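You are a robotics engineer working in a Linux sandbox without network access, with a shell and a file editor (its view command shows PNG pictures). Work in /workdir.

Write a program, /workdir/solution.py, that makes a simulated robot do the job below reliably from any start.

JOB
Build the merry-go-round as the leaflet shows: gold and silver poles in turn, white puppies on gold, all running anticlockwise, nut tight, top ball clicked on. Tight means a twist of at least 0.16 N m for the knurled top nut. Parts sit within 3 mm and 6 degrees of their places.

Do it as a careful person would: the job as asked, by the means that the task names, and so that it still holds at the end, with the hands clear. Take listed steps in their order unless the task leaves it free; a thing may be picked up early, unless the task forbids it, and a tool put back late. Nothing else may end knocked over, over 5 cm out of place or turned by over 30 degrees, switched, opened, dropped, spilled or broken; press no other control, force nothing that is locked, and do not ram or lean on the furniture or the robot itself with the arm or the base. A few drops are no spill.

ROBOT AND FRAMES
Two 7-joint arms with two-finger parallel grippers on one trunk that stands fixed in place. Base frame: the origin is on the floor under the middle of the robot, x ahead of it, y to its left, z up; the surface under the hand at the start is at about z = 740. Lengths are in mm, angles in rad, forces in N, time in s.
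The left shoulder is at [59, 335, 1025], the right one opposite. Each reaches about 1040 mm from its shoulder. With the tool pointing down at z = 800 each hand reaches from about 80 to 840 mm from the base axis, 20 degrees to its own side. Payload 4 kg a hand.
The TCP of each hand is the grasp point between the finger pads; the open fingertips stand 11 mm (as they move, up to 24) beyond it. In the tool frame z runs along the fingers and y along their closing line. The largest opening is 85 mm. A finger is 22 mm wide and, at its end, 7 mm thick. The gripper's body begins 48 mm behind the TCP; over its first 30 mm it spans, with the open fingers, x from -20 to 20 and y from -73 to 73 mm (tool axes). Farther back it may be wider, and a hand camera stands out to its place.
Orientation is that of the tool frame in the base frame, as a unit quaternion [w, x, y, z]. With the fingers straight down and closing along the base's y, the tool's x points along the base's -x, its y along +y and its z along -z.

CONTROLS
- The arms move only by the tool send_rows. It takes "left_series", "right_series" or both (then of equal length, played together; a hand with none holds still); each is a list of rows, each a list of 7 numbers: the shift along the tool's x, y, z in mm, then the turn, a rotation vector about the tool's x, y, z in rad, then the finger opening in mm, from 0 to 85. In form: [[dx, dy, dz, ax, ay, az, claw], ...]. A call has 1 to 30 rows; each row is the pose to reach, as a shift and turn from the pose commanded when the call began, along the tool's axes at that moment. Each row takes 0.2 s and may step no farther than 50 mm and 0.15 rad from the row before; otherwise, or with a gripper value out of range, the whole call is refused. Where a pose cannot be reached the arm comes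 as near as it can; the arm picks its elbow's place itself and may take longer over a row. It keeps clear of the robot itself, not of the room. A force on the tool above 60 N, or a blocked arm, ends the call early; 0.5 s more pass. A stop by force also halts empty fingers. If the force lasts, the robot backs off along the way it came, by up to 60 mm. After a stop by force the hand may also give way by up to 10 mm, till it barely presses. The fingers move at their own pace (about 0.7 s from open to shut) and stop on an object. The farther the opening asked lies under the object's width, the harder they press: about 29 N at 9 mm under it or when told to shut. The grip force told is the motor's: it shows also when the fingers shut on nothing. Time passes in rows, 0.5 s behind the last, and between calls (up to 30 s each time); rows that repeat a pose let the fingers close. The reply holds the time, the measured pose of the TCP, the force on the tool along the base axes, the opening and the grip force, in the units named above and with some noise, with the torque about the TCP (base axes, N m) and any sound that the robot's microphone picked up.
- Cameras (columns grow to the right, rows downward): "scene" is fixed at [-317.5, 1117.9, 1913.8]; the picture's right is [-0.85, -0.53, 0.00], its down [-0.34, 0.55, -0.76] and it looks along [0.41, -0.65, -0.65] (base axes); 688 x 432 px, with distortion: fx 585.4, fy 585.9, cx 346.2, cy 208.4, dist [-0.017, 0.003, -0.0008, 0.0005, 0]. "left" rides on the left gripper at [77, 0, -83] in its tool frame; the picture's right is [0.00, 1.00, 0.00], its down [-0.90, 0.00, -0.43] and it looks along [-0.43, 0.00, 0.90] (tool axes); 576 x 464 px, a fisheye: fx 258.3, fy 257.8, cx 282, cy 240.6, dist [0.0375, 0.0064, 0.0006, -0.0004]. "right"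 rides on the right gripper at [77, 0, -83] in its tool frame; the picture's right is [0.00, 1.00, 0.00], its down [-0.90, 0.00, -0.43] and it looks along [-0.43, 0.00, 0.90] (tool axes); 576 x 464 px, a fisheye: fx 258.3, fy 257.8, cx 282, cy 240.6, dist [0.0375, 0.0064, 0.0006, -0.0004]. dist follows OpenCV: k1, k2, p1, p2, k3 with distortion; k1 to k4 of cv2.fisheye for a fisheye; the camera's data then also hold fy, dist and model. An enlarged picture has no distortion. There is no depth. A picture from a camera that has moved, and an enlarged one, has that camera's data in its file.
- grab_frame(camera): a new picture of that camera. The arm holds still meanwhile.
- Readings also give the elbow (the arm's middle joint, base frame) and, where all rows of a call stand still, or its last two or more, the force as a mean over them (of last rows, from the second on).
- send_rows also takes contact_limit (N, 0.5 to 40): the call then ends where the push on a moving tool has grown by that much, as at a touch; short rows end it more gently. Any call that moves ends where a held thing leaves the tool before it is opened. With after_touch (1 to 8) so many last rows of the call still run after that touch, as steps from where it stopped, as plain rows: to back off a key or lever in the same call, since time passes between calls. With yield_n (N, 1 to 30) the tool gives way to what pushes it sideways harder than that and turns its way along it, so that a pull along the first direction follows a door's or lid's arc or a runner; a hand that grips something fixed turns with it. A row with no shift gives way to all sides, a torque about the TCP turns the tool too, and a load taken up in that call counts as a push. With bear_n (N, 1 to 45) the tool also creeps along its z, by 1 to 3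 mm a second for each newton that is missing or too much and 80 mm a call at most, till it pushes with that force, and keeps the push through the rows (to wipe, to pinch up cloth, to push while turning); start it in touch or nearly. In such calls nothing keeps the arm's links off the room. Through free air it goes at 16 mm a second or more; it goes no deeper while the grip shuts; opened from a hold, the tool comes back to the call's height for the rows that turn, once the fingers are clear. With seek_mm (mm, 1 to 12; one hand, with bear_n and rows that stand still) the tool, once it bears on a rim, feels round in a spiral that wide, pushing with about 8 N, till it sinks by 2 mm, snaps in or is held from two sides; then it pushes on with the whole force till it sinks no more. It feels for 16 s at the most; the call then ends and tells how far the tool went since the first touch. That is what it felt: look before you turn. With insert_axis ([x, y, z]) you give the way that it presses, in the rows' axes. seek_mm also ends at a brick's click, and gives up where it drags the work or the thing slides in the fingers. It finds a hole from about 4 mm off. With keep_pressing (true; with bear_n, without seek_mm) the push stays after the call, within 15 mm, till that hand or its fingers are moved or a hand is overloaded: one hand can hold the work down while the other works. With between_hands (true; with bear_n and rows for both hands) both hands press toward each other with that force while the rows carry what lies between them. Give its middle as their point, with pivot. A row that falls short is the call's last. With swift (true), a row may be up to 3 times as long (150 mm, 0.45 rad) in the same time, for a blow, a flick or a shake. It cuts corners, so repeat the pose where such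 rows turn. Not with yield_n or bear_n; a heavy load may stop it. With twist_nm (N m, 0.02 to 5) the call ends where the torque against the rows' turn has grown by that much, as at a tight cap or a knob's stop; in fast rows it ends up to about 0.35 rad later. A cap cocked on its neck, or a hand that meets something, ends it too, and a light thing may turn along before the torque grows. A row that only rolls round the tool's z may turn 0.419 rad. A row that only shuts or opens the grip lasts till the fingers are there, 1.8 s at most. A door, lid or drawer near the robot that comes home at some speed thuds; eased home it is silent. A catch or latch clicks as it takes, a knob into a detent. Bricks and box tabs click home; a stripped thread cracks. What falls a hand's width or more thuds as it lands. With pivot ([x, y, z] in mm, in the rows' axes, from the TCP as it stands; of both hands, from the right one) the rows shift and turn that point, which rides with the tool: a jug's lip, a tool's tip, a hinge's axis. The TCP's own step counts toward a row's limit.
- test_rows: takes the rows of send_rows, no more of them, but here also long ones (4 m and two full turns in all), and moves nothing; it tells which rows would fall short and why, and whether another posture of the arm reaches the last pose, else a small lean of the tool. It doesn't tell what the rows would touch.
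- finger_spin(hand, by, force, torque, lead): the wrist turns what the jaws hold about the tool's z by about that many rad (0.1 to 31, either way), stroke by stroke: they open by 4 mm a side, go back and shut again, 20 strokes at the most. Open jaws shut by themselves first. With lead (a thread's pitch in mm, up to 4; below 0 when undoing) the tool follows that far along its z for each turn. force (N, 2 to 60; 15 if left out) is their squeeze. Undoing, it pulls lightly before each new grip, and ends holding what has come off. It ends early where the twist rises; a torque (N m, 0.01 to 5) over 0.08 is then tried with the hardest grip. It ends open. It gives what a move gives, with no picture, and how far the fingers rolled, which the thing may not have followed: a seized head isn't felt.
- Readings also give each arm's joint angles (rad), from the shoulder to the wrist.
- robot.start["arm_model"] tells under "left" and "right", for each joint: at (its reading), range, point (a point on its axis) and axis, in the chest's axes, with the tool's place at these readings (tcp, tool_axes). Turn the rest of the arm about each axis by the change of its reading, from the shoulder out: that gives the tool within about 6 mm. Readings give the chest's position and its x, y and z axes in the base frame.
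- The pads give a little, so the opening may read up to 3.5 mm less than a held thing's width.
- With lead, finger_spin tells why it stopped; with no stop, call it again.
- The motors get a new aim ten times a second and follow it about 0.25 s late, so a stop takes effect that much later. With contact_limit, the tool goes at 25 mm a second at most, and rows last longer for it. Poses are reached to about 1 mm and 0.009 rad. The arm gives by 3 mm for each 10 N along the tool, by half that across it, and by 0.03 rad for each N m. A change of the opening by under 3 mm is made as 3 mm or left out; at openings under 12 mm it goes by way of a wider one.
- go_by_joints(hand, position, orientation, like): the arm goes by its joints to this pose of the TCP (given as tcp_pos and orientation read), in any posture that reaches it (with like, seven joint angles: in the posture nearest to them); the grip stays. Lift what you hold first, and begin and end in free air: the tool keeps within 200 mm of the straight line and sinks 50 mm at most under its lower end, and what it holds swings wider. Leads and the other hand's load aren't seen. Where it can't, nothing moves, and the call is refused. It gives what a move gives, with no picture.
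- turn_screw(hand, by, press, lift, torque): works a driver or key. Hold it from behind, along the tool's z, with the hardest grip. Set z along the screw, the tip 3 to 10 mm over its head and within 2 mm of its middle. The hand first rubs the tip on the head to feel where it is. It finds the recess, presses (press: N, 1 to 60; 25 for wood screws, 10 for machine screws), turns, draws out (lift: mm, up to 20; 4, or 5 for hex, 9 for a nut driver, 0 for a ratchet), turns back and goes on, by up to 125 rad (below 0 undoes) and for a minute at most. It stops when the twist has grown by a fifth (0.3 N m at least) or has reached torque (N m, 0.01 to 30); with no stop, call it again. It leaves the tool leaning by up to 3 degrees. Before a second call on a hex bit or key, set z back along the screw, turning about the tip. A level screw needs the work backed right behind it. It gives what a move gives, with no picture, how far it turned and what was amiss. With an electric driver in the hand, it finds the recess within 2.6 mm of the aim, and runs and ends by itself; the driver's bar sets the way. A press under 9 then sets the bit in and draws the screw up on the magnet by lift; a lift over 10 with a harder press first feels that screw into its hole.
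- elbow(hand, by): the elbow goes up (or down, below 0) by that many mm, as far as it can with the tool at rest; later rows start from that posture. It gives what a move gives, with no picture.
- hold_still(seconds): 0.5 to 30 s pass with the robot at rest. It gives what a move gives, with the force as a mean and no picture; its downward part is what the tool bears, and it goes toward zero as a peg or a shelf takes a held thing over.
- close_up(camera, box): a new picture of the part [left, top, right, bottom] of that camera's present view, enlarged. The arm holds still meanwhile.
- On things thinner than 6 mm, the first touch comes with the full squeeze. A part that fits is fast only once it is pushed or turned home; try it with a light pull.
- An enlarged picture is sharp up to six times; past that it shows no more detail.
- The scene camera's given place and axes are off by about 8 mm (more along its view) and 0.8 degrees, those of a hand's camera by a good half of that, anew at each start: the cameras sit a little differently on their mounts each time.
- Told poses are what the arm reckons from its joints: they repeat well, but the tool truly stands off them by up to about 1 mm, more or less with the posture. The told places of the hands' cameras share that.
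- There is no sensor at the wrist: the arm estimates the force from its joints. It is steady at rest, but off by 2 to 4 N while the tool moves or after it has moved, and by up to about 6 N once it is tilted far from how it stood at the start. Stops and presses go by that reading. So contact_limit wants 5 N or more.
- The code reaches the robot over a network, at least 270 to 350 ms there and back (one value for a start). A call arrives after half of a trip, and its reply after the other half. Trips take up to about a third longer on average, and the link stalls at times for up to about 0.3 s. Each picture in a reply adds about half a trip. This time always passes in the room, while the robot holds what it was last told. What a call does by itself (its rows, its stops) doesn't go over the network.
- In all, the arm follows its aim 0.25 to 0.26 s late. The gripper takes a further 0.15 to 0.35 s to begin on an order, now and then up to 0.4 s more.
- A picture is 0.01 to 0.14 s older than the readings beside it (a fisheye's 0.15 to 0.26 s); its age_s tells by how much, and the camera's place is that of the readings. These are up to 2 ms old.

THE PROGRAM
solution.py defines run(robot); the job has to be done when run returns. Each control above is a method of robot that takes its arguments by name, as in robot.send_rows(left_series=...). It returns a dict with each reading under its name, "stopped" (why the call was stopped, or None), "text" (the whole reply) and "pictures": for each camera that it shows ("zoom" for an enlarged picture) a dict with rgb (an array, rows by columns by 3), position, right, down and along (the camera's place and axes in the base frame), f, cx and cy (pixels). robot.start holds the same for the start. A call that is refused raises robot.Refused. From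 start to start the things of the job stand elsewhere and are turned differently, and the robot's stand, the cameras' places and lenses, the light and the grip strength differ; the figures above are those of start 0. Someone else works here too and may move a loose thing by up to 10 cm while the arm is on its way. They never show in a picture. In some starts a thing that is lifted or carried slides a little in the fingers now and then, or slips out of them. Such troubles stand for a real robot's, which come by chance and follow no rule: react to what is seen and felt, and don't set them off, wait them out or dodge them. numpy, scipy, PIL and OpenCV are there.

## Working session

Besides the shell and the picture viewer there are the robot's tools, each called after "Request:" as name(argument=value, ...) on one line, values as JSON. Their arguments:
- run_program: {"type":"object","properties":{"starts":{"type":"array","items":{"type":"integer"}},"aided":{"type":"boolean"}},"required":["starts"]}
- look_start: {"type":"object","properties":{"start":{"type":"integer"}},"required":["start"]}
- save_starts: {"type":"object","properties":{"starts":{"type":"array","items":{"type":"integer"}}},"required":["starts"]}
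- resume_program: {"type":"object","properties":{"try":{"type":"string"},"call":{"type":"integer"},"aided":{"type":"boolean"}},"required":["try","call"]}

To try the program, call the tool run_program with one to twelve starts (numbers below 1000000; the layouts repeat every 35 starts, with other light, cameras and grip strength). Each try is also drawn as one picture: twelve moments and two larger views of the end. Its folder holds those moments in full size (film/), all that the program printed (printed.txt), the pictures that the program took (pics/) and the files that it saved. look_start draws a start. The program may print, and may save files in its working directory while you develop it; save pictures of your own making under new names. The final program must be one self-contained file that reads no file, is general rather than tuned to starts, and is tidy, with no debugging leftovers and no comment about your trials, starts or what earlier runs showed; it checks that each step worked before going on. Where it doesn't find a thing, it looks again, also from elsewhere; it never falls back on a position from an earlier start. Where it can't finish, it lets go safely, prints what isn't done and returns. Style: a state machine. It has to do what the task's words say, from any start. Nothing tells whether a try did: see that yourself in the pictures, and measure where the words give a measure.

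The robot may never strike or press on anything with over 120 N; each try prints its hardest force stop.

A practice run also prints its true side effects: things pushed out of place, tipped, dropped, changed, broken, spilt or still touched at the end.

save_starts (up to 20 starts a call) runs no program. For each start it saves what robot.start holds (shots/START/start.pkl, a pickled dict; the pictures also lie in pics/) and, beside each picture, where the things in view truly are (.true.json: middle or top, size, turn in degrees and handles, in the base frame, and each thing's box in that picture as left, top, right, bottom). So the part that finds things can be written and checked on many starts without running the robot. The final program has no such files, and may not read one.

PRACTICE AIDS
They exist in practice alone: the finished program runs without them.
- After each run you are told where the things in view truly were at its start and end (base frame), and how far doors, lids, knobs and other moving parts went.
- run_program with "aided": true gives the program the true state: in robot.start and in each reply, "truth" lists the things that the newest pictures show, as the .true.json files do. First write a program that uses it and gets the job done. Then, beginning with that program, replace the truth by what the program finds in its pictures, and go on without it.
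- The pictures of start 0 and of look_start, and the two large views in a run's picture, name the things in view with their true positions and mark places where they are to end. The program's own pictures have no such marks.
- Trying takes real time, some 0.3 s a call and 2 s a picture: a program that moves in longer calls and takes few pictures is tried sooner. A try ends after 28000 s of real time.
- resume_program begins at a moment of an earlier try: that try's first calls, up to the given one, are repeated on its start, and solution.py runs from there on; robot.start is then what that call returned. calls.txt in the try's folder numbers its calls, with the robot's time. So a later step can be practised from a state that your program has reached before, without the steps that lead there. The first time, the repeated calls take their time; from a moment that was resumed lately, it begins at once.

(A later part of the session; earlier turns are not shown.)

```bash
cd /workdir/dev; sed -n 380,750p src/70_job.py
```

```text
        part.fumbles.append(tool)
        self.descend(tool)
        hand.set_claw(0)
        if not -4.5 < hand.width - style.width < 2.5:
            raise Stuck(f'the fingers closed to {hand.width} mm on the {part.kind.name}')
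        part.fumbles.clear()
        error = inverse(hand.T) @ tool
        hand.grip = pose(error[:3, 3] * [1, 0, 1], turn(Y, rotvec(error[:3, :3])[1])) @ inverse(tool) @ part.T @ flip
        hand.load, hand.held_width = part, hand.width
        self.origin, self.scene.snapped = (part.T, part.carrier), False
        part.put(None)
        hand.rise(40, 10)
        return self.insert

    def descend(self, tool):
        if self.hand.glide(shifted(tool, 4 * Z), 12, 0, contact_limit=8) or self.hand.glide(tool, 2, 2, contact_limit=8):
            raise Stuck('the fingers met something')

    def check_grip(self):
        """Measures how the part lies in the fingers, and gives the picture that shows it."""
        hand, part, style = self.hand, self.part, self.pick.style
        middle = part.shape.middle if part.shape.radius < 60 else style.point
        view = hand.look(carry(hand.T @ hand.grip, middle) - 6 * Z, min(part.shape.radius + 10, 60))
        view.screens = [(gripper(round(hand.width - 1.5)), view.tool)]
        T, quality = in_fingers(view, part.shape, hand.grip, style.point, self.scene.solids())
        if quality > 0.35:
            hand.grip = inverse(view.tool) @ T
        elif self.step.carrier:
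            raise Stuck(f'the {part.kind.name} is not seen in the fingers')
        view.screens = hand.bodies(view.tool)
        return view

    def tool_at(self, height):
        """The tool pose that holds the part at this height over its seat."""
        return shifted(self.place.seat @ inverse(self.hand.grip), height * Z)

    def lower(self, goal, step, limit):
        """Lowers the tool to the goal, or till it is blocked; tells how far above the goal it is then."""
        hand = self.hand
        while True:
            before = hand.T[2, 3]
            if not hand.glide(goal, step, 2, contact_limit=limit) or before - hand.T[2, 3] < 1.5:
                return hand.T[2, 3] - goal[2, 3]

    def engage(self, aside):
        """Brings peg and hole together, which is expected so far beside the seat; where they butt, it feels round."""
        hand, entry = self.hand, self.step.entry
        depth = min(6, entry - 0.7)
        for offset in FEELERS[:19 if self.setbacks else 7]:
            hand.glide(shifted(self.tool_at(entry + 2.5), aside + offset), 3, 0)
            short = self.lower(shifted(self.tool_at(entry - depth), aside + offset), 1.5, 6)
            if short < 2.5:
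                hand.grip = inverse(hand.T) @ shifted(hand.T @ hand.grip, -offset)
                if aside.any():
                    hand.glide(self.tool_at(entry - 7), 1)
                return
            hand.glide(shifted(hand.T, 5 * Z), 3, 0)
            if short > depth + 2:
                break
        raise Stuck(f'the {self.part.kind.name} does not go on')

    def slide_home(self, height):
        """Lowers the part to this height over its seat; where it catches on the way, it is eased a little aside."""
        goal, step = self.tool_at(height), self.step
        for offset in FEELERS[1:8] if step.carrier else [0 * X]:
            short = self.lower(goal, 6 if step.carrier else 1.5, 9)
            if short < (15 if not step.carrier else 7 if step.entry > 20 else 3.5):
                return
            self.hand.glide(shifted(goal, 0.4 * offset + min(short + 4, max(short, step.entry - 4)) * Z), 2, 0)
        raise Stuck(f'the {self.part.kind.name} sticks')

    def stands(self, view, carrier, target, T):
        """Whether the carrier is still where it was measured, by the close view or else by a wide one."""
        doubt, scene = [1, 1, 1, 0.005, 0.005, 0.01], self.scene
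        quality = (fit([view], target, T, doubt, scene.solids([carrier])).quality
                   or fit([self.hand.survey()], self.face.shape, self.face.T, doubt, scene.solids([self.face])).quality)
        return not 0 < quality < 0.35

    def insert(self):
        hand, (_, part, carrier, _, entry, _) = self.hand, self.step
        self.place = plan_place(hand, part, self.pick.style.width, hand.grip, self.seat, entry)
        if not self.place:
            return self.set_down
        aside = np.zeros(3)
        if carrier:
            target, T = ROD_TIP if carrier is self.base else carrier.shape, self.leaning if carrier in self.poles else carrier.T
            aside[:2] = (carry(T, POLE_TOP * Z) - carry(carrier.T, POLE_TOP * Z))[:2]
        hand.travel(shifted(self.tool_at(entry + HOVER), aside), [self.tool_at(0)])
        view = self.check_grip()
        if carrier and not self.stands(view, carrier, target, T):
            raise self.missed(carrier)
        if not hand.reaches([self.tool_at(entry), self.tool_at(0)]):
            raise Stuck('the arm cannot go down to the seat')
        if carrier:
            self.engage(aside)
        else:
            hand.glide(self.tool_at(4), 3, 0, contact_limit=8)
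        self.slide_home(1.8 if carrier and (carrier is not self.base or part.kind is BALL) else 0.3)
        return self.release

    def release(self):
        hand, step = self.hand, self.step
        hand.unload()
        hand.set_claw(self.place.opening)
        step.part.put(self.place.seat, step.carrier)
        hand.glide(shifted(hand.T, Z * max(step.entry + HOVER, 35)), 20)
        return self.next_step if not step.carrier else self.click if step.part.kind is BALL else self.check

    def is_seated(self, T):
        """Whether the part is in its seat when it has this pose."""
        kind, seat = self.part.kind, self.seat
        off = carry(T, kind.shape.middle) - carry(seat, kind.shape.middle)
        errors = [inverse(seat @ spin) @ T @ flip for spin in kind.seatings for flip in kind.flips]
        return (np.linalg.norm(off[:2]) < 7 and abs(off[2]) < 3.5
                and any(error[2, 2] > np.cos(0.14) and error[0, 0] > np.cos(0.3) for error in errors))

    def sits(self, views):
        """Whether the pictures show the part in its seat."""
        part = self.part
        if part.carrier is self.base:
            T, quality = located(views, part.shape, [part.T], 0, [0.6, 0.6, 5, 0.01, 0.01, 0.05], self.scene.solids([part]))
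        else:
            T, quality = self.on_turntable(views, part, 5)
        return quality > self.demand - 0.1 and self.is_seated(T)

    def check(self):
        hand, part = self.hand, self.part
        if not (self.sits([hand.look(part.middle, part.shape.radius + 8)]) or self.sits(self.views_of(part, hand.T))):
            if self.step.state == self.choose:
                part.put(part.T)
            raise Stuck(f'the {part.kind.name} is not in its place')
        return self.done

    def done(self):
        """Takes the part as built in. A pole gets its socket's axes, from which its puppy takes the way it runs."""
        part, seat = self.part, self.seat
        part.put(pose(seat[:3, 3], turn(Z, heading(part.T[:3, 0]))) if part is self.turntable else seat, self.step.carrier)
        return self.advance()

    def advance(self):
        self.steps.pop(0)
        self.setbacks = self.passes = 0
        return self.next_step

    # -- setting right and fastening what is built in

    def review(self):
        """Before the canopy covers them, looks for poles and puppies that stand askew within their play."""
        table, self.crooked = self.turntable, []
        self.passes += 1
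        self.use(self.nearest_hand(table))
        above = pose(table.middle + 100 * Z, tool_axes(np.pi + 1.2 * (self.passes - 1)))
        views = self.two_views(table.shape, table.T, 60 * Z, 95, above, self.scene.riders(self.base))
        self.measure_turntable(views)
        for part in self.poles + self.puppies:
            T, quality = self.on_turntable(views, part)
            if quality < self.demand - 0.1:
                T, quality = self.on_turntable(self.views_of(part, self.hand.T), part)
            if quality < self.demand - 0.1:
                raise Stuck(f'a {part.kind.name} is not seen in its place')
            if part in self.poles and angle_between(T[:3, 2], Z) > 0.03:
                self.crooked.append((part, T, POLE_TIP_GRIPS))
            elif part in self.puppies and twist(T, part.T) > 0.055:
                self.crooked.append((part, T, PUPPY_GRIPS))
        return self.straighten if self.crooked and self.passes <= 5 else self.advance()

    def straighten(self):
        """Takes a part as it stands, moves it to where it should stand and lets go."""
        part, T, grips = self.crooked.pop()
        pick = plan_pick(self.hands, part, grips)
        if pick:
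            self.use(pick.hand)
            hand, tool = self.hand, between(pick.tool, T @ inverse(part.T) @ pick.tool, 0.7)
            hand.claw = pick.opening
            hand.travel(shifted(tool, Z * approach_height(part)), [tool])
            self.descend(tool)
            hand.set_claw(0)
            hand.glide(pick.tool, 1)
            hand.set_claw(pick.opening)
            hand.rise(40, 15)
        return self.straighten if self.crooked else self.review

    def come_to(self, grips, shut=False):
        """Measures the part that sits on the top of the rod and brings the fingers to it."""
        part = self.part
        pick = plan_pick(self.hands, part, grips)
        if not pick:
            raise Stuck(f'the {part.kind.name} is out of reach')
        self.use(pick.hand)
        views = self.views_of(part, pick.tool)
        T, quality = best_of(located(views, part.shape, [shifted(part.T, -sunk * Z)], 4, [2, 2, 3, 0.01, 0.01, 0.001],
                                     self.scene.solids([part])) for sunk in (0, 4, 8))
        if quality < self.demand:
            raise self.missed(self.base)
        shift = carry(T, part.shape.middle) - part.middle
        self.base.put(shifted(self.base.T, shift * [1, 1, 0]))
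        self.base.misses.clear()
        part.shift_to(shifted(part.T, shift * Z))
        tool, self.hand.claw = shifted(pick.tool, shift), 0 if shut else pick.opening
        self.hand.travel(shifted(tool, 25 * Z), [tool])
        self.descend(tool)

    def screw(self):
        """Turns the nut till the twist rises well over what counts as tight."""
        self.come_to(NUT.grips[:1])
        hand = self.hand
        for by, torque in TWISTS:
            stopped = hand.read(self.robot.finger_spin(hand=hand.side, by=by, lead=PITCH, torque=torque))['stopped']
            if stopped:
                break
        hand.claw = hand.width
        hand.rise(35, 20)
        if 'torque asked' not in (stopped or ''):
            raise Stuck(f'the nut is not tight: {stopped}')
        self.part.put(self.seat, self.base)
        return self.check

    def is_askew(self, puppy):
        """Whether pictures from the side show a puppy under the canopy to be near the end of what is allowed."""
        pole, inward = puppy.carrier, heading(self.base.middle - puppy.middle)
        self.use(self.nearest_hand(puppy))
        try:
            views = self.two_views(puppy.shape, puppy.T, carry(inverse(puppy.T), pole.middle - 8 * Z), 52,
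                                   pose(puppy.middle, tool_axes(inward, -0.6)), [puppy], (-0.6, -0.4))
            self.measure_turntable(views)
        except Stuck as trouble:
            print(f'a {puppy.kind.name} could not be looked at again: {trouble}')
            return False
        T, quality = self.on_turntable(views, puppy)
        return quality > self.demand - 0.1 and (twist(T, puppy.T) > 0.09 or angle_between(T[:3, 2], Z) > 0.045)

    def look_under(self):
        """Work on the rod may jolt a pole or puppy askew; then the top comes off again to set that right."""
        if not any(self.is_askew(puppy) for puppy in sorted(self.puppies, key=lambda puppy: -self.hand.arm.side * puppy.middle[1])):
            return self.advance()
        self.reworks += 1
        if self.reworks > 3:
            print('Not done: a puppy still stands askew')
        else:
            self.steps[1:1] = self.rework
        return self.advance()

    def unscrew(self):
        """Undoes the nut till it lies loose on the end of the rod."""
        self.come_to(NUT.grips[:1])
        hand = self.hand
        for _ in range(5):
            stopped = hand.read(self.robot.finger_spin(hand=hand.side, by=-16, lead=-PITCH, torque=0.6))['stopped']
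            if stopped:
                break
        hand.open_by(12)
        hand.rise(35, 20)
        self.part.put(self.seat, self.base)
        if stopped and 'come off' not in stopped and 'on nothing' not in stopped:
            raise Stuck(f'the nut does not come off: {stopped}')
        return self.check

    def take_off(self):
        """Sets a part that is on the rod aside."""
        if np.linalg.norm((self.part.middle - self.base.middle)[:2]) > 20:
            return self.advance()
        aside = self.feasible(self.asides(self.part, UPRIGHT))
        if not aside:
            raise Stuck(f'there is no room for the {self.part.kind.name}')
        self.steps.insert(0, aside)
        return self.choose

    def click(self):
        """Presses on the ball with the shut fingertips till it is heard to snap in."""
        self.part.put(self.seat, self.base)
        if not self.scene.snapped:
            self.come_to(PRESS_ON_BALL, shut=True)
            self.hand.press_home()
            self.hand.rise(50, 10)
        if not self.scene.snapped:
            raise Stuck('the ball does not click')
        self.part.put(self.seat, self.base)
        return self.check

    def finish(self):
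        for hand in self.hands:
            self.park(hand)

    # -- trouble

    def recover(self):
        hand, part = self.hand, self.part
        if not hand.load and hand.claw == 0:
            hand.open_by(8)
        if hand.room(hand.T) < 9:
            hand.rise(20, 10)
        if self.setbacks >= PATIENCE:
            return self.give_up
        if self.uncalibrated:
            return self.survey
        if hand.load:
            return self.aim if self.setbacks % 2 and not (self.base.misses or self.turntable.misses) else self.search
        if hand.lost:
            hand.lost = False
            for T, carrier in (self.origin, (self.seat, None)):
                if np.linalg.norm((part.middle - carry(T, part.shape.middle))[:2]) < 12:
                    part.put(T, carrier)
                    return self.next_step
            part.put(resting(part.shape, UPRIGHT, part.middle, self.scene.floors(part.middle, 0, [part]))[0])
            return self.search
        amiss = part.T is None or any(thing.misses for thing in self.scene.things)
        return self.search if amiss or self.setbacks % 2 == 0 else self.next_step

    def search(self):
        """Looks over the table for whatever is no longer where it was."""
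        scene = self.scene
        self.look_round()
        self.find_base()
        if self.face is self.turntable:
            self.count_sockets()
        loose = [thing for thing in scene.things if not thing.rides_on(self.base) and all(thing is not hand.load for hand in self.hands)]
        for thing in self.large:
            if thing in loose and (thing.misses or presence(self.views, thing, scene) < 0.25):
                find(self.views, [thing], scene, TABLE if thing in self.large[:3] else None)
        muddled = any(len(thing.misses) > 1 for thing in self.small)
        find(self.views, [thing for thing in loose if thing not in self.large and (
            thing.misses or (muddled and thing in self.small) or presence(self.views, thing, scene) < 0.25)], scene)
        self.sort_by_colour()
        return self.aim if self.pick and self.pick.hand.load else self.next_step

    def find_base(self):
        """Finds the base by the topmost wide part that it carries."""
        face = self.face
        base, before, carrier = self.base.T, face.T, face.carrier
        if self.base.misses or face.misses or presence(self.views, face, self.scene) < 0.25:
            find(self.views, [face], self.scene, before[2, 3])
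            after = face.T
            swing = wrap(heading(after[:3, 0]) - heading(before[:3, 0]), np.pi / 3) * (face is self.turntable)
            face.put(before, carrier)
            self.base.put(pose([*after[:2, 3], base[2, 3]], turn(Z, swing) @ base[:3, :3]))

    def count_sockets(self):
        """The turntable looks the same after a sixth of a turn; what stands on it tells which socket is which."""
        table = self.turntable
        riders, merits = [part for part in self.poles + self.puppies if part.rides_on(table)], []
        poses = [table.T @ spin for spin in spins(6)]
        for T in poses:
            with table.supposed(T):
                merits.append(sum(presence(self.views, part, self.scene) for part in riders))
        if max(merits) > 1.15 * merits[0] + 0.05:
            table.shift_to(poses[np.argmax(merits)])

    def set_down(self):
        """Puts a part that cannot be built in as it is held on a free place of the table."""
        hand, part = self.hand, self.part
        held = hand.T @ hand.grip
        rest = max(part.kind.rests, key=lambda rest: rest[2, :3] @ held[2, :3] + 0.01 * np.trace(rest[:3, :3].T @ held[:3, :3]))
        for aside in self.asides(part, [rest]):
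            if plan_place(hand, part, self.pick.style.width, hand.grip, aside.seat, 0.0):
                self.steps[:not self.step.carrier] = [aside]
                return self.insert
        raise Stuck(f'there is no room for the {part.kind.name}')

    def give_up(self):
        print('Not done:', ', '.join(f'{step.part.kind.name} ({step.state.__name__})' for step in self.steps if step.carrier))
        for hand in self.hands:
            if hand.load:
                hand.glide(shifted(hand.T, Z * (TABLE - hand.T[2, 3])), 6, 0, contact_limit=7)
                hand.unload()
                hand.open_by(10)
                hand.rise(60, 15)
        return self.finish


def run(robot):
    Job(robot).run()
```

```bash
cd /workdir/dev; cat harness.py; cat stub.py stub_drop.py; cat t43.py; cat sf.py; cat ed.py; cat build.py
```

```text
"""development wrapper: logs fits and states, saves overlays, checkpoints"""
import sys,time,pickle,os,copy,traceback; sys.path.insert(0,'/workdir/dev')
import numpy as np, cv2
def instrument(P,robot,pictures=True):
    S=dict(n=0,calls=0,t=0,state='',t0=time.time(),truth=None); log=open('log.txt','w'); os.makedirs('fits',exist_ok=True)
    def say(*a): print(*a,file=log,flush=True)
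    P.say=say
    def pr(*a): print(*a); say('  !!',*a)
    P.print=pr
    def watch(th,name):
        tt=S['known'].get('teal turntable'); W=S.setdefault('watch',{})
        if not tt or abs(tt['centre'][2]-786)>3: return
        for t in th:
            if 'pole' in t['name'] and 'holder' not in t['name'] or 'wooden puppy' in t['name']:
                c=np.array(t['centre'][:2])-tt['centre'][:2]
                if abs(np.hypot(*c)-64)<9 and 810<t['centre'][2]<840:
                    a=np.degrees(np.arctan2(c[1],c[0])); ideal=a-((a-tt['yaw']+15)%30-15); e=round(float((t['yaw']-ideal+45)%90-45 if 'pole' in t['name'] else (t['yaw']-ideal)%180-90),1)
                    key=(t['name'].split()[0],round((ideal-tt['yaw'])%360/30)); old=W.get(key)
                    if old is None or abs(old[0]-e)>1.4 or abs(old[1]-t['tilt'])>1.4:
                        if old is not None and S['state'] not in('straighten',): say(f"   TWIST call {S['calls']+S.get('base',0)} {name} {S['state']} {S.get('part')} {key} at {a:.0f}: {old} -> {(e,t['tilt'])}")
                        W[key]=(e,t['tilt'])
    class R:
        Refused=robot.Refused; start=robot.start
        def __getattr__(s,name):
            f=getattr(robot,name)
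            def g(**kw):
                try: r=f(**kw)
                except robot.Refused as e:
                    say('   REFUSED',name,e,{k:np.round(v,3).tolist() if k!='hand' else v for k,v in kw.items() if 'series' not in k},'from',S.get('q',{}).get(kw.get('hand'))); raise
                S['calls']+=1; S['t']=r.get('t',S['t'])
                if 'left_width' in r: S['q']={h:(r[h+'_joint angles'],r[h+'_tcp_pos']) for h in('left','right')}
                if name=='go_by_joints' and np.abs(np.array(r[kw['hand']+'_joint angles'])-kw['like']).max()>0.6: say('   POSTURE',S['calls'],np.round(kw['like'],2).tolist(),r[kw['hand']+'_joint angles'],r['text'][:200].replace('\n',' '))
                if name=='send_rows':
                    for h in('left','right'):
                        if h+'_series' in kw and r[h+'_joint angles'][5]<0: say('   FLIPPED',S['calls'],r[h+'_joint angles'])
                if r.get('truth'):
                    S['truth']=r['truth']; th=r['truth']['things'] if isinstance(r['truth'],dict) else r['truth']; K=S.setdefault('known',{})
                    for t in th: K[t['name']]=t
                    K['poles']=[t for t in th if 'pole' in t['name']]
                    watch(th,name)
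                extra=[k for k in r if 'sound' in k or 'heard' in k]
                if r.get('stopped') or extra or name in('finger_spin',) or (name=='test_rows' and 'short' in r['text']):
                    say(f"   call {S['calls']+S.get('base',0)} {name} stopped={r.get('stopped')}",{k:r[k] for k in extra+['fingers rolled','strokes'] if k in r},r['text'][-300:] if name=='test_rows' else r['text'][:200].replace('\n',' ') if name=='finger_spin' and kw['by']<0 else '',
                        *[f"{h}: F={r[h+'_contact_force']} w={r[h+'_width']} p={r[h+'_tcp_pos']}" for h in('left','right') if h+'_width' in r and (h+'_series' in kw or kw.get('hand')==h)])
                return r
            return g
    def draw(v,shape,T,solids):
        im=v.picture['rgb'][...,::-1].copy(); pts=v.contour(shape,T,solids,260)[0]
        for u in P.pixels(v.picture,v.local(P.carry(T,pts))): cv2.circle(im,tuple(np.round(u*8).astype(int).tolist()),7,(255,0,255),-1,cv2.LINE_AA,3)
        return im
    names={id(k.shape):k.name for k in vars(P).values() if isinstance(k,P.Kind)}; names[id(P.ROD_TIP)]='rod tip'
    def true_off(shape,T):
        th=S['truth'] or []; th=th['things'] if isinstance(th,dict) else th; pts=P.carry(T,shape.skin[:,0]); m=(pts.min(0)+pts.max(0))/2
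        key=names.get(id(shape),'?').split()[-1].replace('spacer','column')
        c=[np.array(t['centre'])-m for t in th if key in t['name']]
        return ' true-%s'%np.round(min(c,key=np.linalg.norm),1) if c else ''
    def report(tag,views,shape,T,r,solids,axes=np.eye(3),piv=None):
        piv=shape.middle if piv is None else piv; S['n']+=1
        say(f"   {tag}#{S['n']} q={r.quality:.2f} at {P.carry(r.T,piv).round(1)} d={((P.carry(r.T,piv)-P.carry(T,piv))@axes).round(1)} rot={np.degrees(P.rotvec(r.T[:3,:3]@T[:3,:3].T)@axes).round(1)} lean={np.degrees(P.angle_between(r.T[:3,2],P.Z)):.1f}"+true_off(shape,r.T))
        if pictures: cv2.imwrite(f"fits/{S['n']:03d}_{S['state']}.jpg",np.hstack([cv2.resize(draw(v,shape,r.T,solids),(576,576)) for v in views]))
        pickle.dump(dict(views=[dict(pic=v.picture,tool=v.tool,lens=v.hand.lens,green=v.hand.green,width=v.hand.width) for v in views],T=T,found=r.T,state=S['state'],part=S.get('part'),tag=tag,shape=names.get(id(shape)),solids=[(names.get(id(a)),b) for a,b in solids],truth=S['truth']),open(f"fits/{S['n']:03d}.pkl",'wb'))
    fit0=P.fit
    def fit(views,shape,T,doubt,solids,*a,**k):
        r=fit0(views,shape,T,doubt,solids,*a,**k)
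        if S['state'] not in('survey','take_stock','calibrate','search') and views[0].picture['f']>300 and not S.get('quiet'):
            report('fit',views,shape,T,r,solids,piv=a[2] if len(a)>2 else k.get('pivot'))
        return r
    P.fit=fit
    def quietly(name,after):
        f0=getattr(P,name)
        def f(*a,**k):
            S['quiet']=S.get('quiet',0)+1
            try: r=f0(*a,**k)
            finally: S['quiet']-=1
            after(r,*a,**k); return r
        setattr(P,name,f)
    quietly("located",lambda r,views,shape,starts,reach,doubt,solids,**k: report('loc',views,shape,starts[0],r,solids,piv=k.get('pivot')))
    quietly('in_fingers',lambda r,view,shape,grip,pivot,solids: report('held',[view],shape,view.tool@grip,r,solids,piv=pivot))
    quietly('measured',lambda r,views,thing,scene: report('meas',views,thing.shape,thing.T,r,scene.solids(scene.riders(thing))))
    cal0=P.calibrate
    def cal(views,shape,T,solids):
        S['cal']=S.get('cal',0)+1
        pickle.dump(dict(views=[dict(pic=v.picture,tool=v.tool,lens=v.hand.lens,green=v.hand.green,width=v.hand.width) for v in views],T=T,shape=names.get(id(shape)),side=views[0].hand.side,solids=[(names.get(id(a)),b) for a,b in solids],truth=S['truth']),open(f"fits/cal{S['cal']}.pkl",'wb'))
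        r=cal0(views,shape,T,solids); e=P.inverse(P.LENS)@views[0].hand.lens
        say('   calibrate',len(views),'q',round(r.quality,2),r.T[:3,3].round(1),e[:3,3].round(2),np.degrees(P.rotvec(e[:3,:3])).round(2))
        if pictures: cv2.imwrite(f"fits/cal{S['cal']}.jpg",np.hstack([cv2.resize(draw(v,shape,r.T,solids),(288,288)) for v in views]))
        return r
    P.calibrate=cal
    def leans(job):
        T=S.get('known',{}); tt=T.get('teal turntable')
        if not tt or not job.turntable.carrier: return
        out=[]
        for t in T.get('poles',[]):
            c=np.array(t['centre'][:2])-tt['centre'][:2]
            if abs(np.linalg.norm(c)-64)<9 and abs(t['centre'][2]-827)<4: out.append((t['name'][0],round(np.degrees(np.arctan2(c[1],c[0]))),t['tilt']))
        if out: say('   truth leans',out,'table',tt['yaw'],tt['tilt'])
    travel0=P.Hand.travel
    def travel(hand,goal,then=()):
        try: return travel0(hand,goal,then)
        except P.Stuck as e:
            if 'slipped' in str(e): raise
            f=f"stuck_{S['calls']+S.get('base',0)}.pkl"; say('   travel stuck',e,f)
            checkpoint(P,S['job'],S,f,dict(side=hand.side,goal=goal,then=then)); raise
    P.Hand.travel=travel
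    on0=P.Job.on_turntable
    def on(job,views,part,*a):
        r=on0(job,views,part,*a)
        if S['state'] in('look_under','review') and part in job.puppies:
            m=P.carry(r.T,part.shape.middle); tt=S.get('known',{}).get('teal turntable'); true=''
            if tt:
                c=m[:2]-tt['centre'][:2]; k=round((np.degrees(np.arctan2(c[1],c[0]))-tt['yaw'])%360/30)
                true=[v for key,v in S.get('watch',{}).items() if key[0] in('white','brown') and (key[1]-k)%12==0]
            say(f"   UNDER {S['state']} {part.kind.name} q={r.quality:.2f} twist={np.degrees(P.wrap(P.heading(r.T[:3,0])-P.heading(part.T[:3,0]))):.1f} astray={np.linalg.norm((m-part.middle)[:2]):.1f} lean={np.degrees(P.angle_between(r.T[:3,2],P.Z)):.1f} true={true}")
        return r
    P.Job.on_turntable=on
    enter0=P.Job.enter
    def enter(job,state):
        S['job']=job; S['state']=state.__name__; S['part']=job.part.kind.name if job.steps else None
        say(f"[{S['calls']+S.get('base',0)} t={S['t']:.0f} real={time.time()-S['t0']:.0f}] {state.__name__} {job.part.kind.name if job.steps else ''}")
        if state.__name__=='next_step' and not job.reworks:
            checkpoint(P,job,S); leans(job)
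        if state.__name__ in('drag','give_up'): checkpoint(P,job,S,f"{state.__name__}_{S['calls']+S.get('base',0)}.pkl")
        if state.__name__=='search': checkpoint(P,job,S,f"pre_{S['calls']+S.get('base',0)}.pkl")
        if state.__name__=='grasp':
            p=job.pick; say('   pick',p.hand.side,'tilt',round(np.degrees(P.angle_between(p.tool[:3,2],-P.Z))),'yaw',round(np.degrees(P.wrap(P.heading(p.tool[:3,1])-np.pi/2))),'open',p.opening,'cost',round(p.cost,2))
        before=[None if t.T is None else t.middle for t in job.scene.things]
        r=enter0(job,state)
        if state.__name__=='take_stock':
            say('   ',[(t.kind.name,None if t.T is None else t.middle.round().astype(int).tolist()) for t in job.large+job.small])
        if state.__name__=='search':
            say('    moved:',[(t.kind.name,None if b is None else b.round().astype(int).tolist(),None if t.T is None else t.middle.round().astype(int).tolist(),None if t.T is None else round(np.degrees(P.angle_between(t.T[:3,2],P.Z)))) for t,b in zip(job.scene.things,before) if (b is None)!=(t.T is None) or b is not None and not any(o is not None and u.kind is t.kind and np.linalg.norm(o-t.middle)<0.5 for u,o in zip(job.scene.things,before))])
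        if state.__name__ in('take_stock','search'):
            pickle.dump(dict(log=[dict(hand=v.hand.side,tag='survey',pic=v.picture,tool=v.tool,opening=round(min(85,v.hand.width))) for v in job.views],truth=S['truth'],green={h.side:h.green for h in job.hands},lens={h.side:h.lens for h in job.hands}),open(f"views_{S['calls']+S.get('base',0)}.pkl",'wb'))
        return r
    P.Job.enter=enter
    return R(),S
def checkpoint(P,job,S,file=None,extra=None):
    th=job.scene.things
    d=dict(things=[(None if t.carrier is None else th.index(t.carrier),t.offset) for t in th],left=sum(1 for s in job.steps if s.carrier),table=job.scene.table,
           hands=[dict(lens=h.lens,claw=h.claw,green=h.green,fisheye=h.fisheye,arm=h.arm.__dict__) for h in job.hands],model=job.robot.start.get('arm_model'))
    d['v2']=d['v3']=d['v7']=1; d['extra']=extra; d['now']=[dict(T=h.T,angles=h.angles,width=h.width,grip=h.grip,load=None if h.load is None else th.index(h.load)) for h in job.hands]
    d['chest']={k:job.robot.start[k] for k in('chest position','chest axes')}
    pickle.dump(d,open(file or f"ck_{S['calls']+S.get('base',0)}.pkl",'wb'))
def restore(P,robot,file):
    d=pickle.load(open(file,'rb')); st=dict(robot.start)
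    if 'left_tcp_pos' not in st: st.update(robot.hold_still(seconds=0.5))
    st['arm_model']=d['model']; st['pictures']={s:h['fisheye'] for s,h in zip(('left','right'),d['hands'])}
    type(robot).start=st; job=P.Job(robot); th=job.scene.things
    for t,(c,o) in zip(th,d['things']): t.carrier=None if c is None else th[c]; t.offset=o
    job.all_steps=list(job.steps)
    job.steps=job.steps[len(job.steps)-d['left']+('v3' not in d)-('v7' not in d and d['left']>0):]; job.scene.table=d['table']
    for h,e in zip(job.hands,d['hands']): h.lens,h.claw,h.green=e['lens'],e['claw'],e['green']
    job.uncalibrated=[]; job.rounds=1
    return job
def go(robot,resume=None,stop=None,setup=None):
    import prog as P
    R,S=instrument(P,robot)
    if resume:
        job=restore(P,R,resume); state=job.next_step; S['base']=int(resume.split('_')[-1][:-4])
    else: job=P.Job(R); state=job.survey
    if setup: setup(P,job)
    try:
        while state and not (stop and stop(job,state)): state=job.enter(state)
    except Exception: traceback.print_exc(file=sys.stdout)
    print('left',len(job.steps),'t',S['t'],'real',round(time.time()-S['t0']))
    if S.get('watch'): print('true twist|lean:',*[f'{k[0][0]}{k[1]%12}:{v[0]:.0f}|{v[1]}' for k,v in sorted(S['watch'].items(),key=lambda e:e[0][1]%12)],'reworks',job.reworks)
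    job.S=S; return job

def offline(file):
    import prog as P
    d=pickle.load(open(file,'rb'))
    class R: start=dict(pickle.load(open('/workdir/shots/0/start.pkl','rb')),**d['chest'])
    job=restore(P,R(),file)
    for h,e in zip(job.hands,d['now']): h.T,h.angles,h.width,h.grip=e['T'],e['angles'],e['width'],e['grip']; h.load=None if e['load'] is None else job.scene.things[e['load']]
    return job,d['extra']

def dropper(seed,prob,times=1,only=None):
    """test tool: lets parts fall on their way, to practise the recovery"""
    def setup(P,job):
        from collections import Counter
        dice=np.random.default_rng(seed); count=Counter(); insert0=P.Job.insert
        def insert(job):
            hand,part=job.hand,job.part
            p=prob(part) if callable(prob) else prob
            if job.step.carrier and count[id(part)]<times:
                count[id(part)]+=1
                if dice.random()<p:
                    place=P.plan_place(hand,part,job.pick.style.width,hand.grip,job.seat,job.step.entry)
                    if place:
                        goal=P.shifted(place.seat@P.inverse(hand.grip),(job.step.entry+P.HOVER)*P.Z); share=dice.uniform(0,1)
                        T=P.pose(P.between(hand.T,goal,share)[:3,3],(hand.T if share<0.5 else goal)[:3,:3])
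                        T=P.raised(T,dice.uniform(800,1000))
                        while hand.room(T)<24 and T[2,3]<1100: T=P.shifted(T,10*P.Z)
                        try: hand.travel(T)
                        except P.Stuck as e:
                            if 'slipped' in str(e): raise
                        P.say('  !! FORCED DROP',part.kind.name,'share',round(share,2),'at',hand.T[:3,3].round())
                        hand.unload(); hand.open_by(12); hand.set_claw(0); hand.lost=True
                        raise P.Stuck(f'the {part.kind.name} slipped out of the fingers (forced)')
            return insert0(job)
        insert.__name__='insert'; P.Job.insert=insert
        give0=P.Job.give_up; P.PATIENCE=7
        def give_up(job):
            steps=job.steps; job.steps=steps[:2 if not steps[0].carrier else 1]; part=job.steps[-1].part; give0(job)
            if part.T is None or part in job.large or job.uncalibrated: job.steps=steps; return job.finish
            job.steps=[s for s in steps if s.carrier and s.part is not part and s.carrier is not part]
            if part in job.poles+job.puppies: job.steps=[s for s in job.steps if s.state not in(job.review,job.look_under)]
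            else: job.steps=[]
            job.setbacks=job.passes=0; part.misses.clear(); return job.next_step
        give_up.__name__='give_up'; P.Job.give_up=give_up
    return setup
import sys; sys.path.insert(0,'/workdir/dev')
import harness
def run(robot):
    harness.go(robot)
import sys; sys.path.insert(0,'/workdir/dev')
import harness
def chance(part):
    n=part.kind.name
    return 0 if n in('turntable','canopy') else 0.6 if 'puppy' in n else 0.5 if 'pole' in n else 0.5 if n in('bead','nut','top ball') else 0.35
def run(robot):
    harness.go(robot,setup=harness.dropper(int(abs(robot.start['left_tcp_pos'][0])*10),chance))
"""measured() on saved fits"""
from dv import *
import prog as P
K={k.name:k for k in vars(P).values() if isinstance(k,Kind)}
def staged(f):
    V,d=loadfit(f); sc=Scene()
    for a,b in d['solids']:
        t=Thing(K[a]); t.put(b); sc.things.append(t)
    p=Thing(K[d['shape']]); p.put(d['T']); sc.things.append(p); return V,d,sc,p
if __name__=='__main__':
    ims=[]
    for f in sys.argv[2:]:
        V,d,sc,p=staged(f); p.misses=[1]*int(sys.argv[1]); t=time.time(); r=measured(V,p,sc)
        pts=carry(r.T,p.shape.skin[:,0]); print(f[-28:],'q %.2f'%r.quality,((pts.min(0)+pts.max(0))/2).round(1),r.T[2,:3].round(2),'lik %.2f'%scan(V,p.shape,[r.T],1,1,sc.solids([p]))[0],'%.0fs'%(time.time()-t),flush=True)
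        ims+=[cv2.resize(draw(v,[(p.shape,r.T)]),(330,330)) for v in V]
    tile(ims,4)
"""short log without clutter"""
import sys,subprocess,re
o=subprocess.run(['python3','sl.py',sys.argv[1]],capture_output=True,text=True).stdout
o=re.sub(r'\n\s+(truth leans|TWIST|FLIPPED|calibrate|\[\(\'leaflet)[^\n]*','',o); o=re.sub(r'\n\s+\n','\n',o); o=re.sub(r'\n    +',' ',o); o=re.sub(r"\{\d+ None \{'heard[^}]*\}[^}]*\}",'{thud}',o); o=o.replace(' slipped out of the fingers',' slipped').replace(' is not where it was',' missed')
lo,hi=int(sys.argv[2]),int(sys.argv[3])
for l in o.split('\n'):
    m=re.match(r'\[(\d+) ',l)
    if m and lo<=int(m[1])<=hi and ('!!' in l or '<' in l or len(sys.argv)>4): print(re.sub(' +',' ',l)[:520])
def edit(f,*pairs):
    s=open('/workdir/dev/src/'+f).read()
    for a,b in pairs:
        assert s.count(a)==1,(f,a,s.count(a))
        s=s.replace(a,b)
    open('/workdir/dev/src/'+f,'w').write(s)
def between(f,start,end,new):
    s=open('/workdir/dev/src/'+f).read(); assert s.count(start)==1,(start,s.count(start)); i=s.index(start); j=s.index(end,i+1) if end else len(s)
    open('/workdir/dev/src/'+f,'w').write(s[:i]+new+s[j:])
import glob,sys
def source(only=None):
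    return '\n\n'.join(open(f).read().rstrip()+'\n' for f in sorted(glob.glob('/workdir/dev/src/*.py')) if only is None or f.split('/')[-1][:2] in only)
if __name__=='__main__':
    open('/workdir/dev/prog.py','w').write(source())
```

```bash
cd /workdir/dev; cat t37.py t41.py t42.py; ls ../runs/044_start12 | head; ls ../runs/044_start12/fits | wc -l; df -h /workdir | tail -1
```

```text
"""puppy placement feasibility round the turntable, per layout"""
from dv import *
import harness,prog as P,glob,re,os
lay={}
for r in sorted(glob.glob('/workdir/runs/0*_start*')):
    n=int(r.split('start')[1])%35; c=sorted(glob.glob(r+'/ck_*.pkl'),key=lambda f:int(re.findall(r'\d+',f)[-1]))
    if c and int(re.findall(r'\d+',c[0])[-1])<120 and int(r.split('/')[-1][:3])>=24: lay[n]=c[0]
def built(n,yaw):
    job,_=harness.offline(lay[n]); job.steps=job.all_steps
    for s in list(job.steps):
        if s.part in job.puppies: break
        T=s.carrier.T@s.seat
        s.part.put(pose(T[:3,3],turn(Z,yaw)) if s.part is job.turntable else T,s.carrier); job.steps.pop(0)
    return job
if __name__=='__main__':
  for n in map(int,sys.argv[1:]):
    if n not in lay: print(n,'none'); continue
    res={}
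    for yaw in (0,20,40,60,80,100):
        try: job=built(n,np.radians(yaw))
        except Exception as e: print(n,'err',e); break
        for s in job.steps[:6]:
            seat=s.carrier.T@s.seat; a=round(np.degrees(heading(s.carrier.middle-job.base.middle)))%360
            best=np.inf
            for h in job.hands:
                for st in s.part.grips:
                    if st.width==12 and best>3:
                        p=plan_place(h,s.part,12,st.grip,seat,s.entry)
                        if p: best=min(best,p.cost+st.cost)
            res[(s.part.kind.name[0],a)]=best; s.part.put(seat,s.carrier)
    if res: print(n,job.base.middle[:2].round(),'leaflet',job.leaflet.T[:2,3].round(),'infeasible',[k for k,v in sorted(res.items()) if not np.isfinite(v)],'worst',round(max(v for v in res.values() if np.isfinite(v)),1),flush=True)
"""random drop poses: is there a grip?"""
from t37 import *
import collections
def staged(n,k,rng):
    job,_=harness.offline(lay[n]); job.steps=job.all_steps
    for s in job.steps[:k]:
        T=s.carrier.T@s.seat
        if s.state==job.choose or s.state==job.screw: s.part.put(pose(T[:3,3],turn(Z,rng.uniform(0,1))) if s.part is job.turntable else T,s.carrier)
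    job.steps=job.steps[k:]; return job
def dropped(job,rng):
    p=job.part; sc=job.scene; a=p.middle; b=job.base.middle
    def clear(T):
        pts=carry(T,p.shape.skin[:,0]); pts=pts[pts[:,2]>pts[:,2].min()+1.2]; return sc.clearance(pts,np.zeros(len(pts)),[p])
    while True:
        place=a+(b-a)*rng.uniform(0,1)+rng.normal(size=3)*45
        rests=[r for r in p.kind.usual_rests if r[2,2]<0.9 or p not in job.poles+job.puppies]
        fl=float(sc.floor(place[None],[p])[0])
        if fl>800 or sc.inside_table(place)<20: continue
        T=resting(p.shape,[rests[rng.integers(len(rests))]],place,[fl])[0]
        if clear(T)<0: continue
        if rng.random()<0.5:
            d=flat(rng.uniform(0,7))
            for i in range(60):
                N=shifted(T,d)
                if clear(N)<0 or abs(sc.floor(carry(N,p.shape.middle)[None],[p])[0]-fl)>1: break
                T=N
        return T,fl
if __name__=='__main__':
  rng=np.random.default_rng(int(sys.argv[1])); t0=time.time(); C=collections.Counter()
  while time.time()-t0<float(sys.argv[2]):
    n=rng.choice(sorted(lay)); k=rng.choice([0,2,3,*range(4,16),18,19,22])
    try: job=staged(n,k,rng)
    except Exception: continue
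    p=job.part
    if p.T is None: continue
    T,fl=dropped(job,rng); p.put(T); t=time.time()
    if plan_pick(job.hands,p,p.grips): r='usual'
    else:
        g=any_grips(job.scene,p); r='any' if plan_pick(job.hands,p,g) else 'NONE'
        if r=='NONE': pickle.dump((n,k,[(None if x.carrier is None else job.scene.things.index(x.carrier),x.offset) for x in job.scene.things]),open(f'/tmp/none_{sys.argv[1]}_{sum(C.values())}.pkl','wb')); print(sum(C.values()),n,p.kind.name,p.middle.round(),'floor',round(fl),'r',round(np.linalg.norm((p.middle-job.base.middle)[:2])),len(g),'%.0fs'%(time.time()-t),flush=True)
    C[(p.kind.name.split()[-1],r)]+=1
  print(sorted(C.items()))
from t41 import *
for f in sorted(glob.glob('/tmp/none_*.pkl'))[int(sys.argv[1])::2]:
    n,k,th=pickle.load(open(f,'rb')); job=staged(n,k,np.random.default_rng(0))
    for t,(c,o) in zip(job.scene.things,th): t.carrier=None if c is None else job.scene.things[c]; t.offset=o
    p=job.part; out=f'{f[5:-4]} {p.kind.name} {p.middle.round()}'
    for it in range(3):
        t=time.time(); d=plan_drag(job.hands,p)
        if not d: out+=' NO DRAG %.0fs ways %d'%(time.time()-t,len(ways_out(job.scene,p))); break
        N=shifted(p.T,d[2]); pts=carry(N,p.shape.skin[:,0]); N=shifted(N,Z*(job.scene.floor(carry(N,p.shape.middle)[None],[p])[0]-pts[:,2].min())); p.put(N)
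        out+=f' drag {d[2][:2].round()} lean {np.degrees(angle_between(d[1][:3,2],-Z)):.0f} {time.time()-t:.0f}s'
        if plan_pick(job.hands,p,p.grips): out+=' usual'; break
        if plan_pick(job.hands,p,any_grips(job.scene,p)): out+=' any'; break
    print(out,flush=True)
calls.txt
ck_1007.pkl
ck_1058.pkl
ck_1073.pkl
ck_1122.pkl
ck_1166.pkl
ck_1202.pkl
ck_1236.pkl
ck_1269.pkl
ck_129.pkl
366
/dev/vda        252G   20G   62G  25% /
```

```bash
cd /workdir/runs; ls 044_*/drag_* ; grep -n -A8 "\] drag" 044_*/log.txt | cut -c1-260 | head -90
```

```text
044_start12/drag_1516.pkl
044_start12/drag_1553.pkl
044_start12/drag_1581.pkl
044_start12/drag_1620.pkl
044_start12/drag_1656.pkl
044_start77/drag_1956.pkl
044_start77/drag_392.pkl
044_start77/drag_452.pkl
044_start77/drag_514.pkl
044_start77/drag_564.pkl
044_start12/log.txt:652:[1516 t=3402 real=4017] drag nut
044_start12/log.txt-653-  !! drag: the nut cannot be gripped
044_start12/log.txt-654-[1516 t=3402 real=4023] recover nut
044_start12/log.txt-655-[1516 t=3402 real=4023] search nut
044_start12/log.txt-656-    moved: []
044_start12/log.txt-657-[1546 t=3474 real=4067] next_step nut
044_start12/log.txt-658-   truth leans [('g', 46, 0), ('s', 106, 0), ('g', -73, 4), ('s', -132, 0), ('g', 166, 0), ('s', -14, 0)] table -74.0 0
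044_start12/log.txt-659-[1546 t=3474 real=4067] choose nut
044_start12/log.txt-660-[1546 t=3474 real=4072] inspect nut
--
044_start12/log.txt:665:[1553 t=3496 real=4138] drag nut
044_start12/log.txt-666-  !! drag: the nut cannot be gripped
044_start12/log.txt-667-[1553 t=3496 real=4142] recover nut
044_start12/log.txt-668-[1553 t=3496 real=4142] search nut
044_start12/log.txt-669-    moved: []
044_start12/log.txt-670-[1573 t=3563 real=4181] next_step nut
044_start12/log.txt-671-   truth leans [('g', 46, 0), ('s', 106, 0), ('g', -73, 4), ('s', -132, 0), ('g', 166, 0), ('s', -14, 0)] table -74.0 0
044_start12/log.txt-672-[1573 t=3563 real=4181] choose nut
044_start12/log.txt-673-[1573 t=3563 real=4182] inspect nut
--
044_start12/log.txt:678:[1581 t=3584 real=4283] drag nut
044_start12/log.txt-679-  !! drag: the nut cannot be gripped
044_start12/log.txt-680-[1581 t=3584 real=4287] recover nut
044_start12/log.txt-681-[1581 t=3584 real=4287] search nut
044_start12/log.txt-682-    moved: []
044_start12/log.txt-683-[1612 t=3664 real=4335] next_step nut
044_start12/log.txt-684-   truth leans [('g', 46, 0), ('s', 106, 0), ('g', -73, 4), ('s', -132, 0), ('g', 166, 0), ('s', -14, 0)] table -74.0 0
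044_start12/log.txt-685-[1612 t=3664 real=4335] choose nut
044_start12/log.txt-686-[1612 t=3664 real=4336] inspect nut
--
044_start12/log.txt:691:[1620 t=3680 real=4366] drag nut
044_start12/log.txt-692-  !! drag: the nut cannot be gripped
044_start12/log.txt-693-[1620 t=3680 real=4369] recover nut
044_start12/log.txt-694-[1620 t=3680 real=4369] search nut
044_start12/log.txt-695-    moved: []
044_start12/log.txt-696-[1650 t=3752 real=4416] next_step nut
044_start12/log.txt-697-   truth leans [('g', 46, 0), ('s', 106, 0), ('g', -73, 4), ('s', -132, 0), ('g', 166, 0), ('s', -14, 0)] table -74.0 0
044_start12/log.txt-698-[1650 t=3752 real=4416] choose nut
044_start12/log.txt-699-[1650 t=3752 real=4417] inspect nut
--
044_start12/log.txt:704:[1656 t=3762 real=4442] drag nut
044_start12/log.txt-705-  !! drag: the nut cannot be gripped
044_start12/log.txt-706-[1656 t=3762 real=4446] recover nut
044_start12/log.txt-707-[1656 t=3762 real=4446] give_up nut
044_start12/log.txt-708-  !! Not done: nut (choose)
044_start12/log.txt-709-[1656 t=3762 real=4446] next_step 
044_start12/log.txt-710-   truth leans [('g', 46, 0), ('s', 106, 0), ('g', -73, 4), ('s', -132, 0), ('g', 166, 0), ('s', -14, 0)] table -74.0 0
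044_start12/log.txt-711-[1656 t=3762 real=4446] finish 
--
044_start77/log.txt:139:[392 t=819 real=725] drag gold pole
044_start77/log.txt-140-[400 t=863 real=751] next_step gold pole
044_start77/log.txt-141-[400 t=863 real=751] choose gold pole
044_start77/log.txt-142-[400 t=863 real=752] aim gold pole
044_start77/log.txt-143-   loc#39 q=0.91 at [596.9  52.2 784.4] d=[ 1.1  0.9 -1.6] rot=[-0.2  0.1 -0. ] lean=0.3 true-[-0.9 -0.1  1.8]
044_start77/log.txt-144-[409 t=882 real=763] inspect gold pole
044_start77/log.txt-145-   meas#40 q=0.05 at [509.5 -57.2 795.9] d=[-4.8 -1.7 32.3] rot=[ 74.  -91.  -51.8] lean=25.6 true-[-37.  -37.3  10.6]
044_start77/log.txt-146-  !! inspect: the gold pole is not where it was
044_start77/log.txt-147-[416 t=897 real=778] recover gold pole
--
044_start77/log.txt:156:[452 t=989 real=879] drag gold pole
044_start77/log.txt-157-[462 t=1037 real=907] next_step gold pole
044_start77/log.txt-158-[462 t=1037 real=907] choose gold pole
044_start77/log.txt-159-[462 t=1037 real=907] aim gold pole
044_start77/log.txt-160-   loc#42 q=0.92 at [597.   52.2 784.5] d=[0.1 0.1 0.1] rot=[-0.4 -0.2 -0.5] lean=0.7 true-[-1.  -0.1  2. ]
044_start77/log.txt-161-[472 t=1074 real=929] inspect gold pole
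044_start77/log.txt-162-   meas#43 q=0.15 at [497.8 -71.7 795.6] d=[-16.4 -18.9  31.6] rot=[ 50.8 -62.8 -72.5] lean=25.8 true-[-24.3 -22.7  10.9]
044_start77/log.txt-163-  !! inspect: the gold pole is not where it was
044_start77/log.txt-164-[478 t=1091 real=943] recover gold pole
--
044_start77/log.txt:173:[514 t=1186 real=1078] drag gold pole
044_start77/log.txt-174-[522 t=1237 real=1112] next_step gold pole
044_start77/log.txt-175-[522 t=1237 real=1112] choose gold pole
044_start77/log.txt-176-[522 t=1237 real=1113] aim gold pole
044_start77/log.txt-177-   loc#45 q=0.91 at [597.1  52.1 784.5] d=[ 0.1 -0.1  0.1] rot=[-0.  -0.   0.1] lean=0.7 true-[-1.1  0.   1.9]
044_start77/log.txt-178-[532 t=1273 real=1137] inspect gold pole
044_start77/log.txt-179-   meas#46 q=0.17 at [533.3 -56.3 798.6] d=[18.1 -3.6 35.5] rot=[ 49.2 -65.7 -72.4] lean=26.7 true-[-59.8 -38.2   7.9]
044_start77/log.txt-180-  !! inspect: the gold pole is not where it was
044_start77/log.txt-181-[538 t=1290 real=1153] recover gold pole
--
044_start77/log.txt:190:[564 t=1373 real=1277] drag gold pole
044_start77/log.txt-191-[572 t=1415 real=1310] next_step gold pole
044_start77/log.txt-192-[572 t=1415 real=1310] choose gold pole
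044_start77/log.txt-193-[572 t=1415 real=1311] aim gold pole
044_start77/log.txt-194-   loc#48 q=0.94 at [597.5  52.3 785.5] d=[0.5 0.2 1. ] rot=[ 0.  -0.   0.4] lean=0.7 true-[-1.6 -0.1  0.9]
044_start77/log.txt-195-[581 t=1433 real=1327] inspect gold pole
044_start77/log.txt-196-   meas#49 q=0.03 at [512.5 -69.4 796.7] d=[ -1.2 -16.6  32.8] rot=[ 98.8 -83.1 -59.8] lean=26.1 true-[-40.  -25.5   9.6]
044_start77/log.txt-197-  !! inspect: the gold pole is not where it was
044_start77/log.txt-198-[589 t=1456 real=1352] recover gold pole
--
044_start77/log.txt:721:[1956 t=4976 real=6349] drag nut
```

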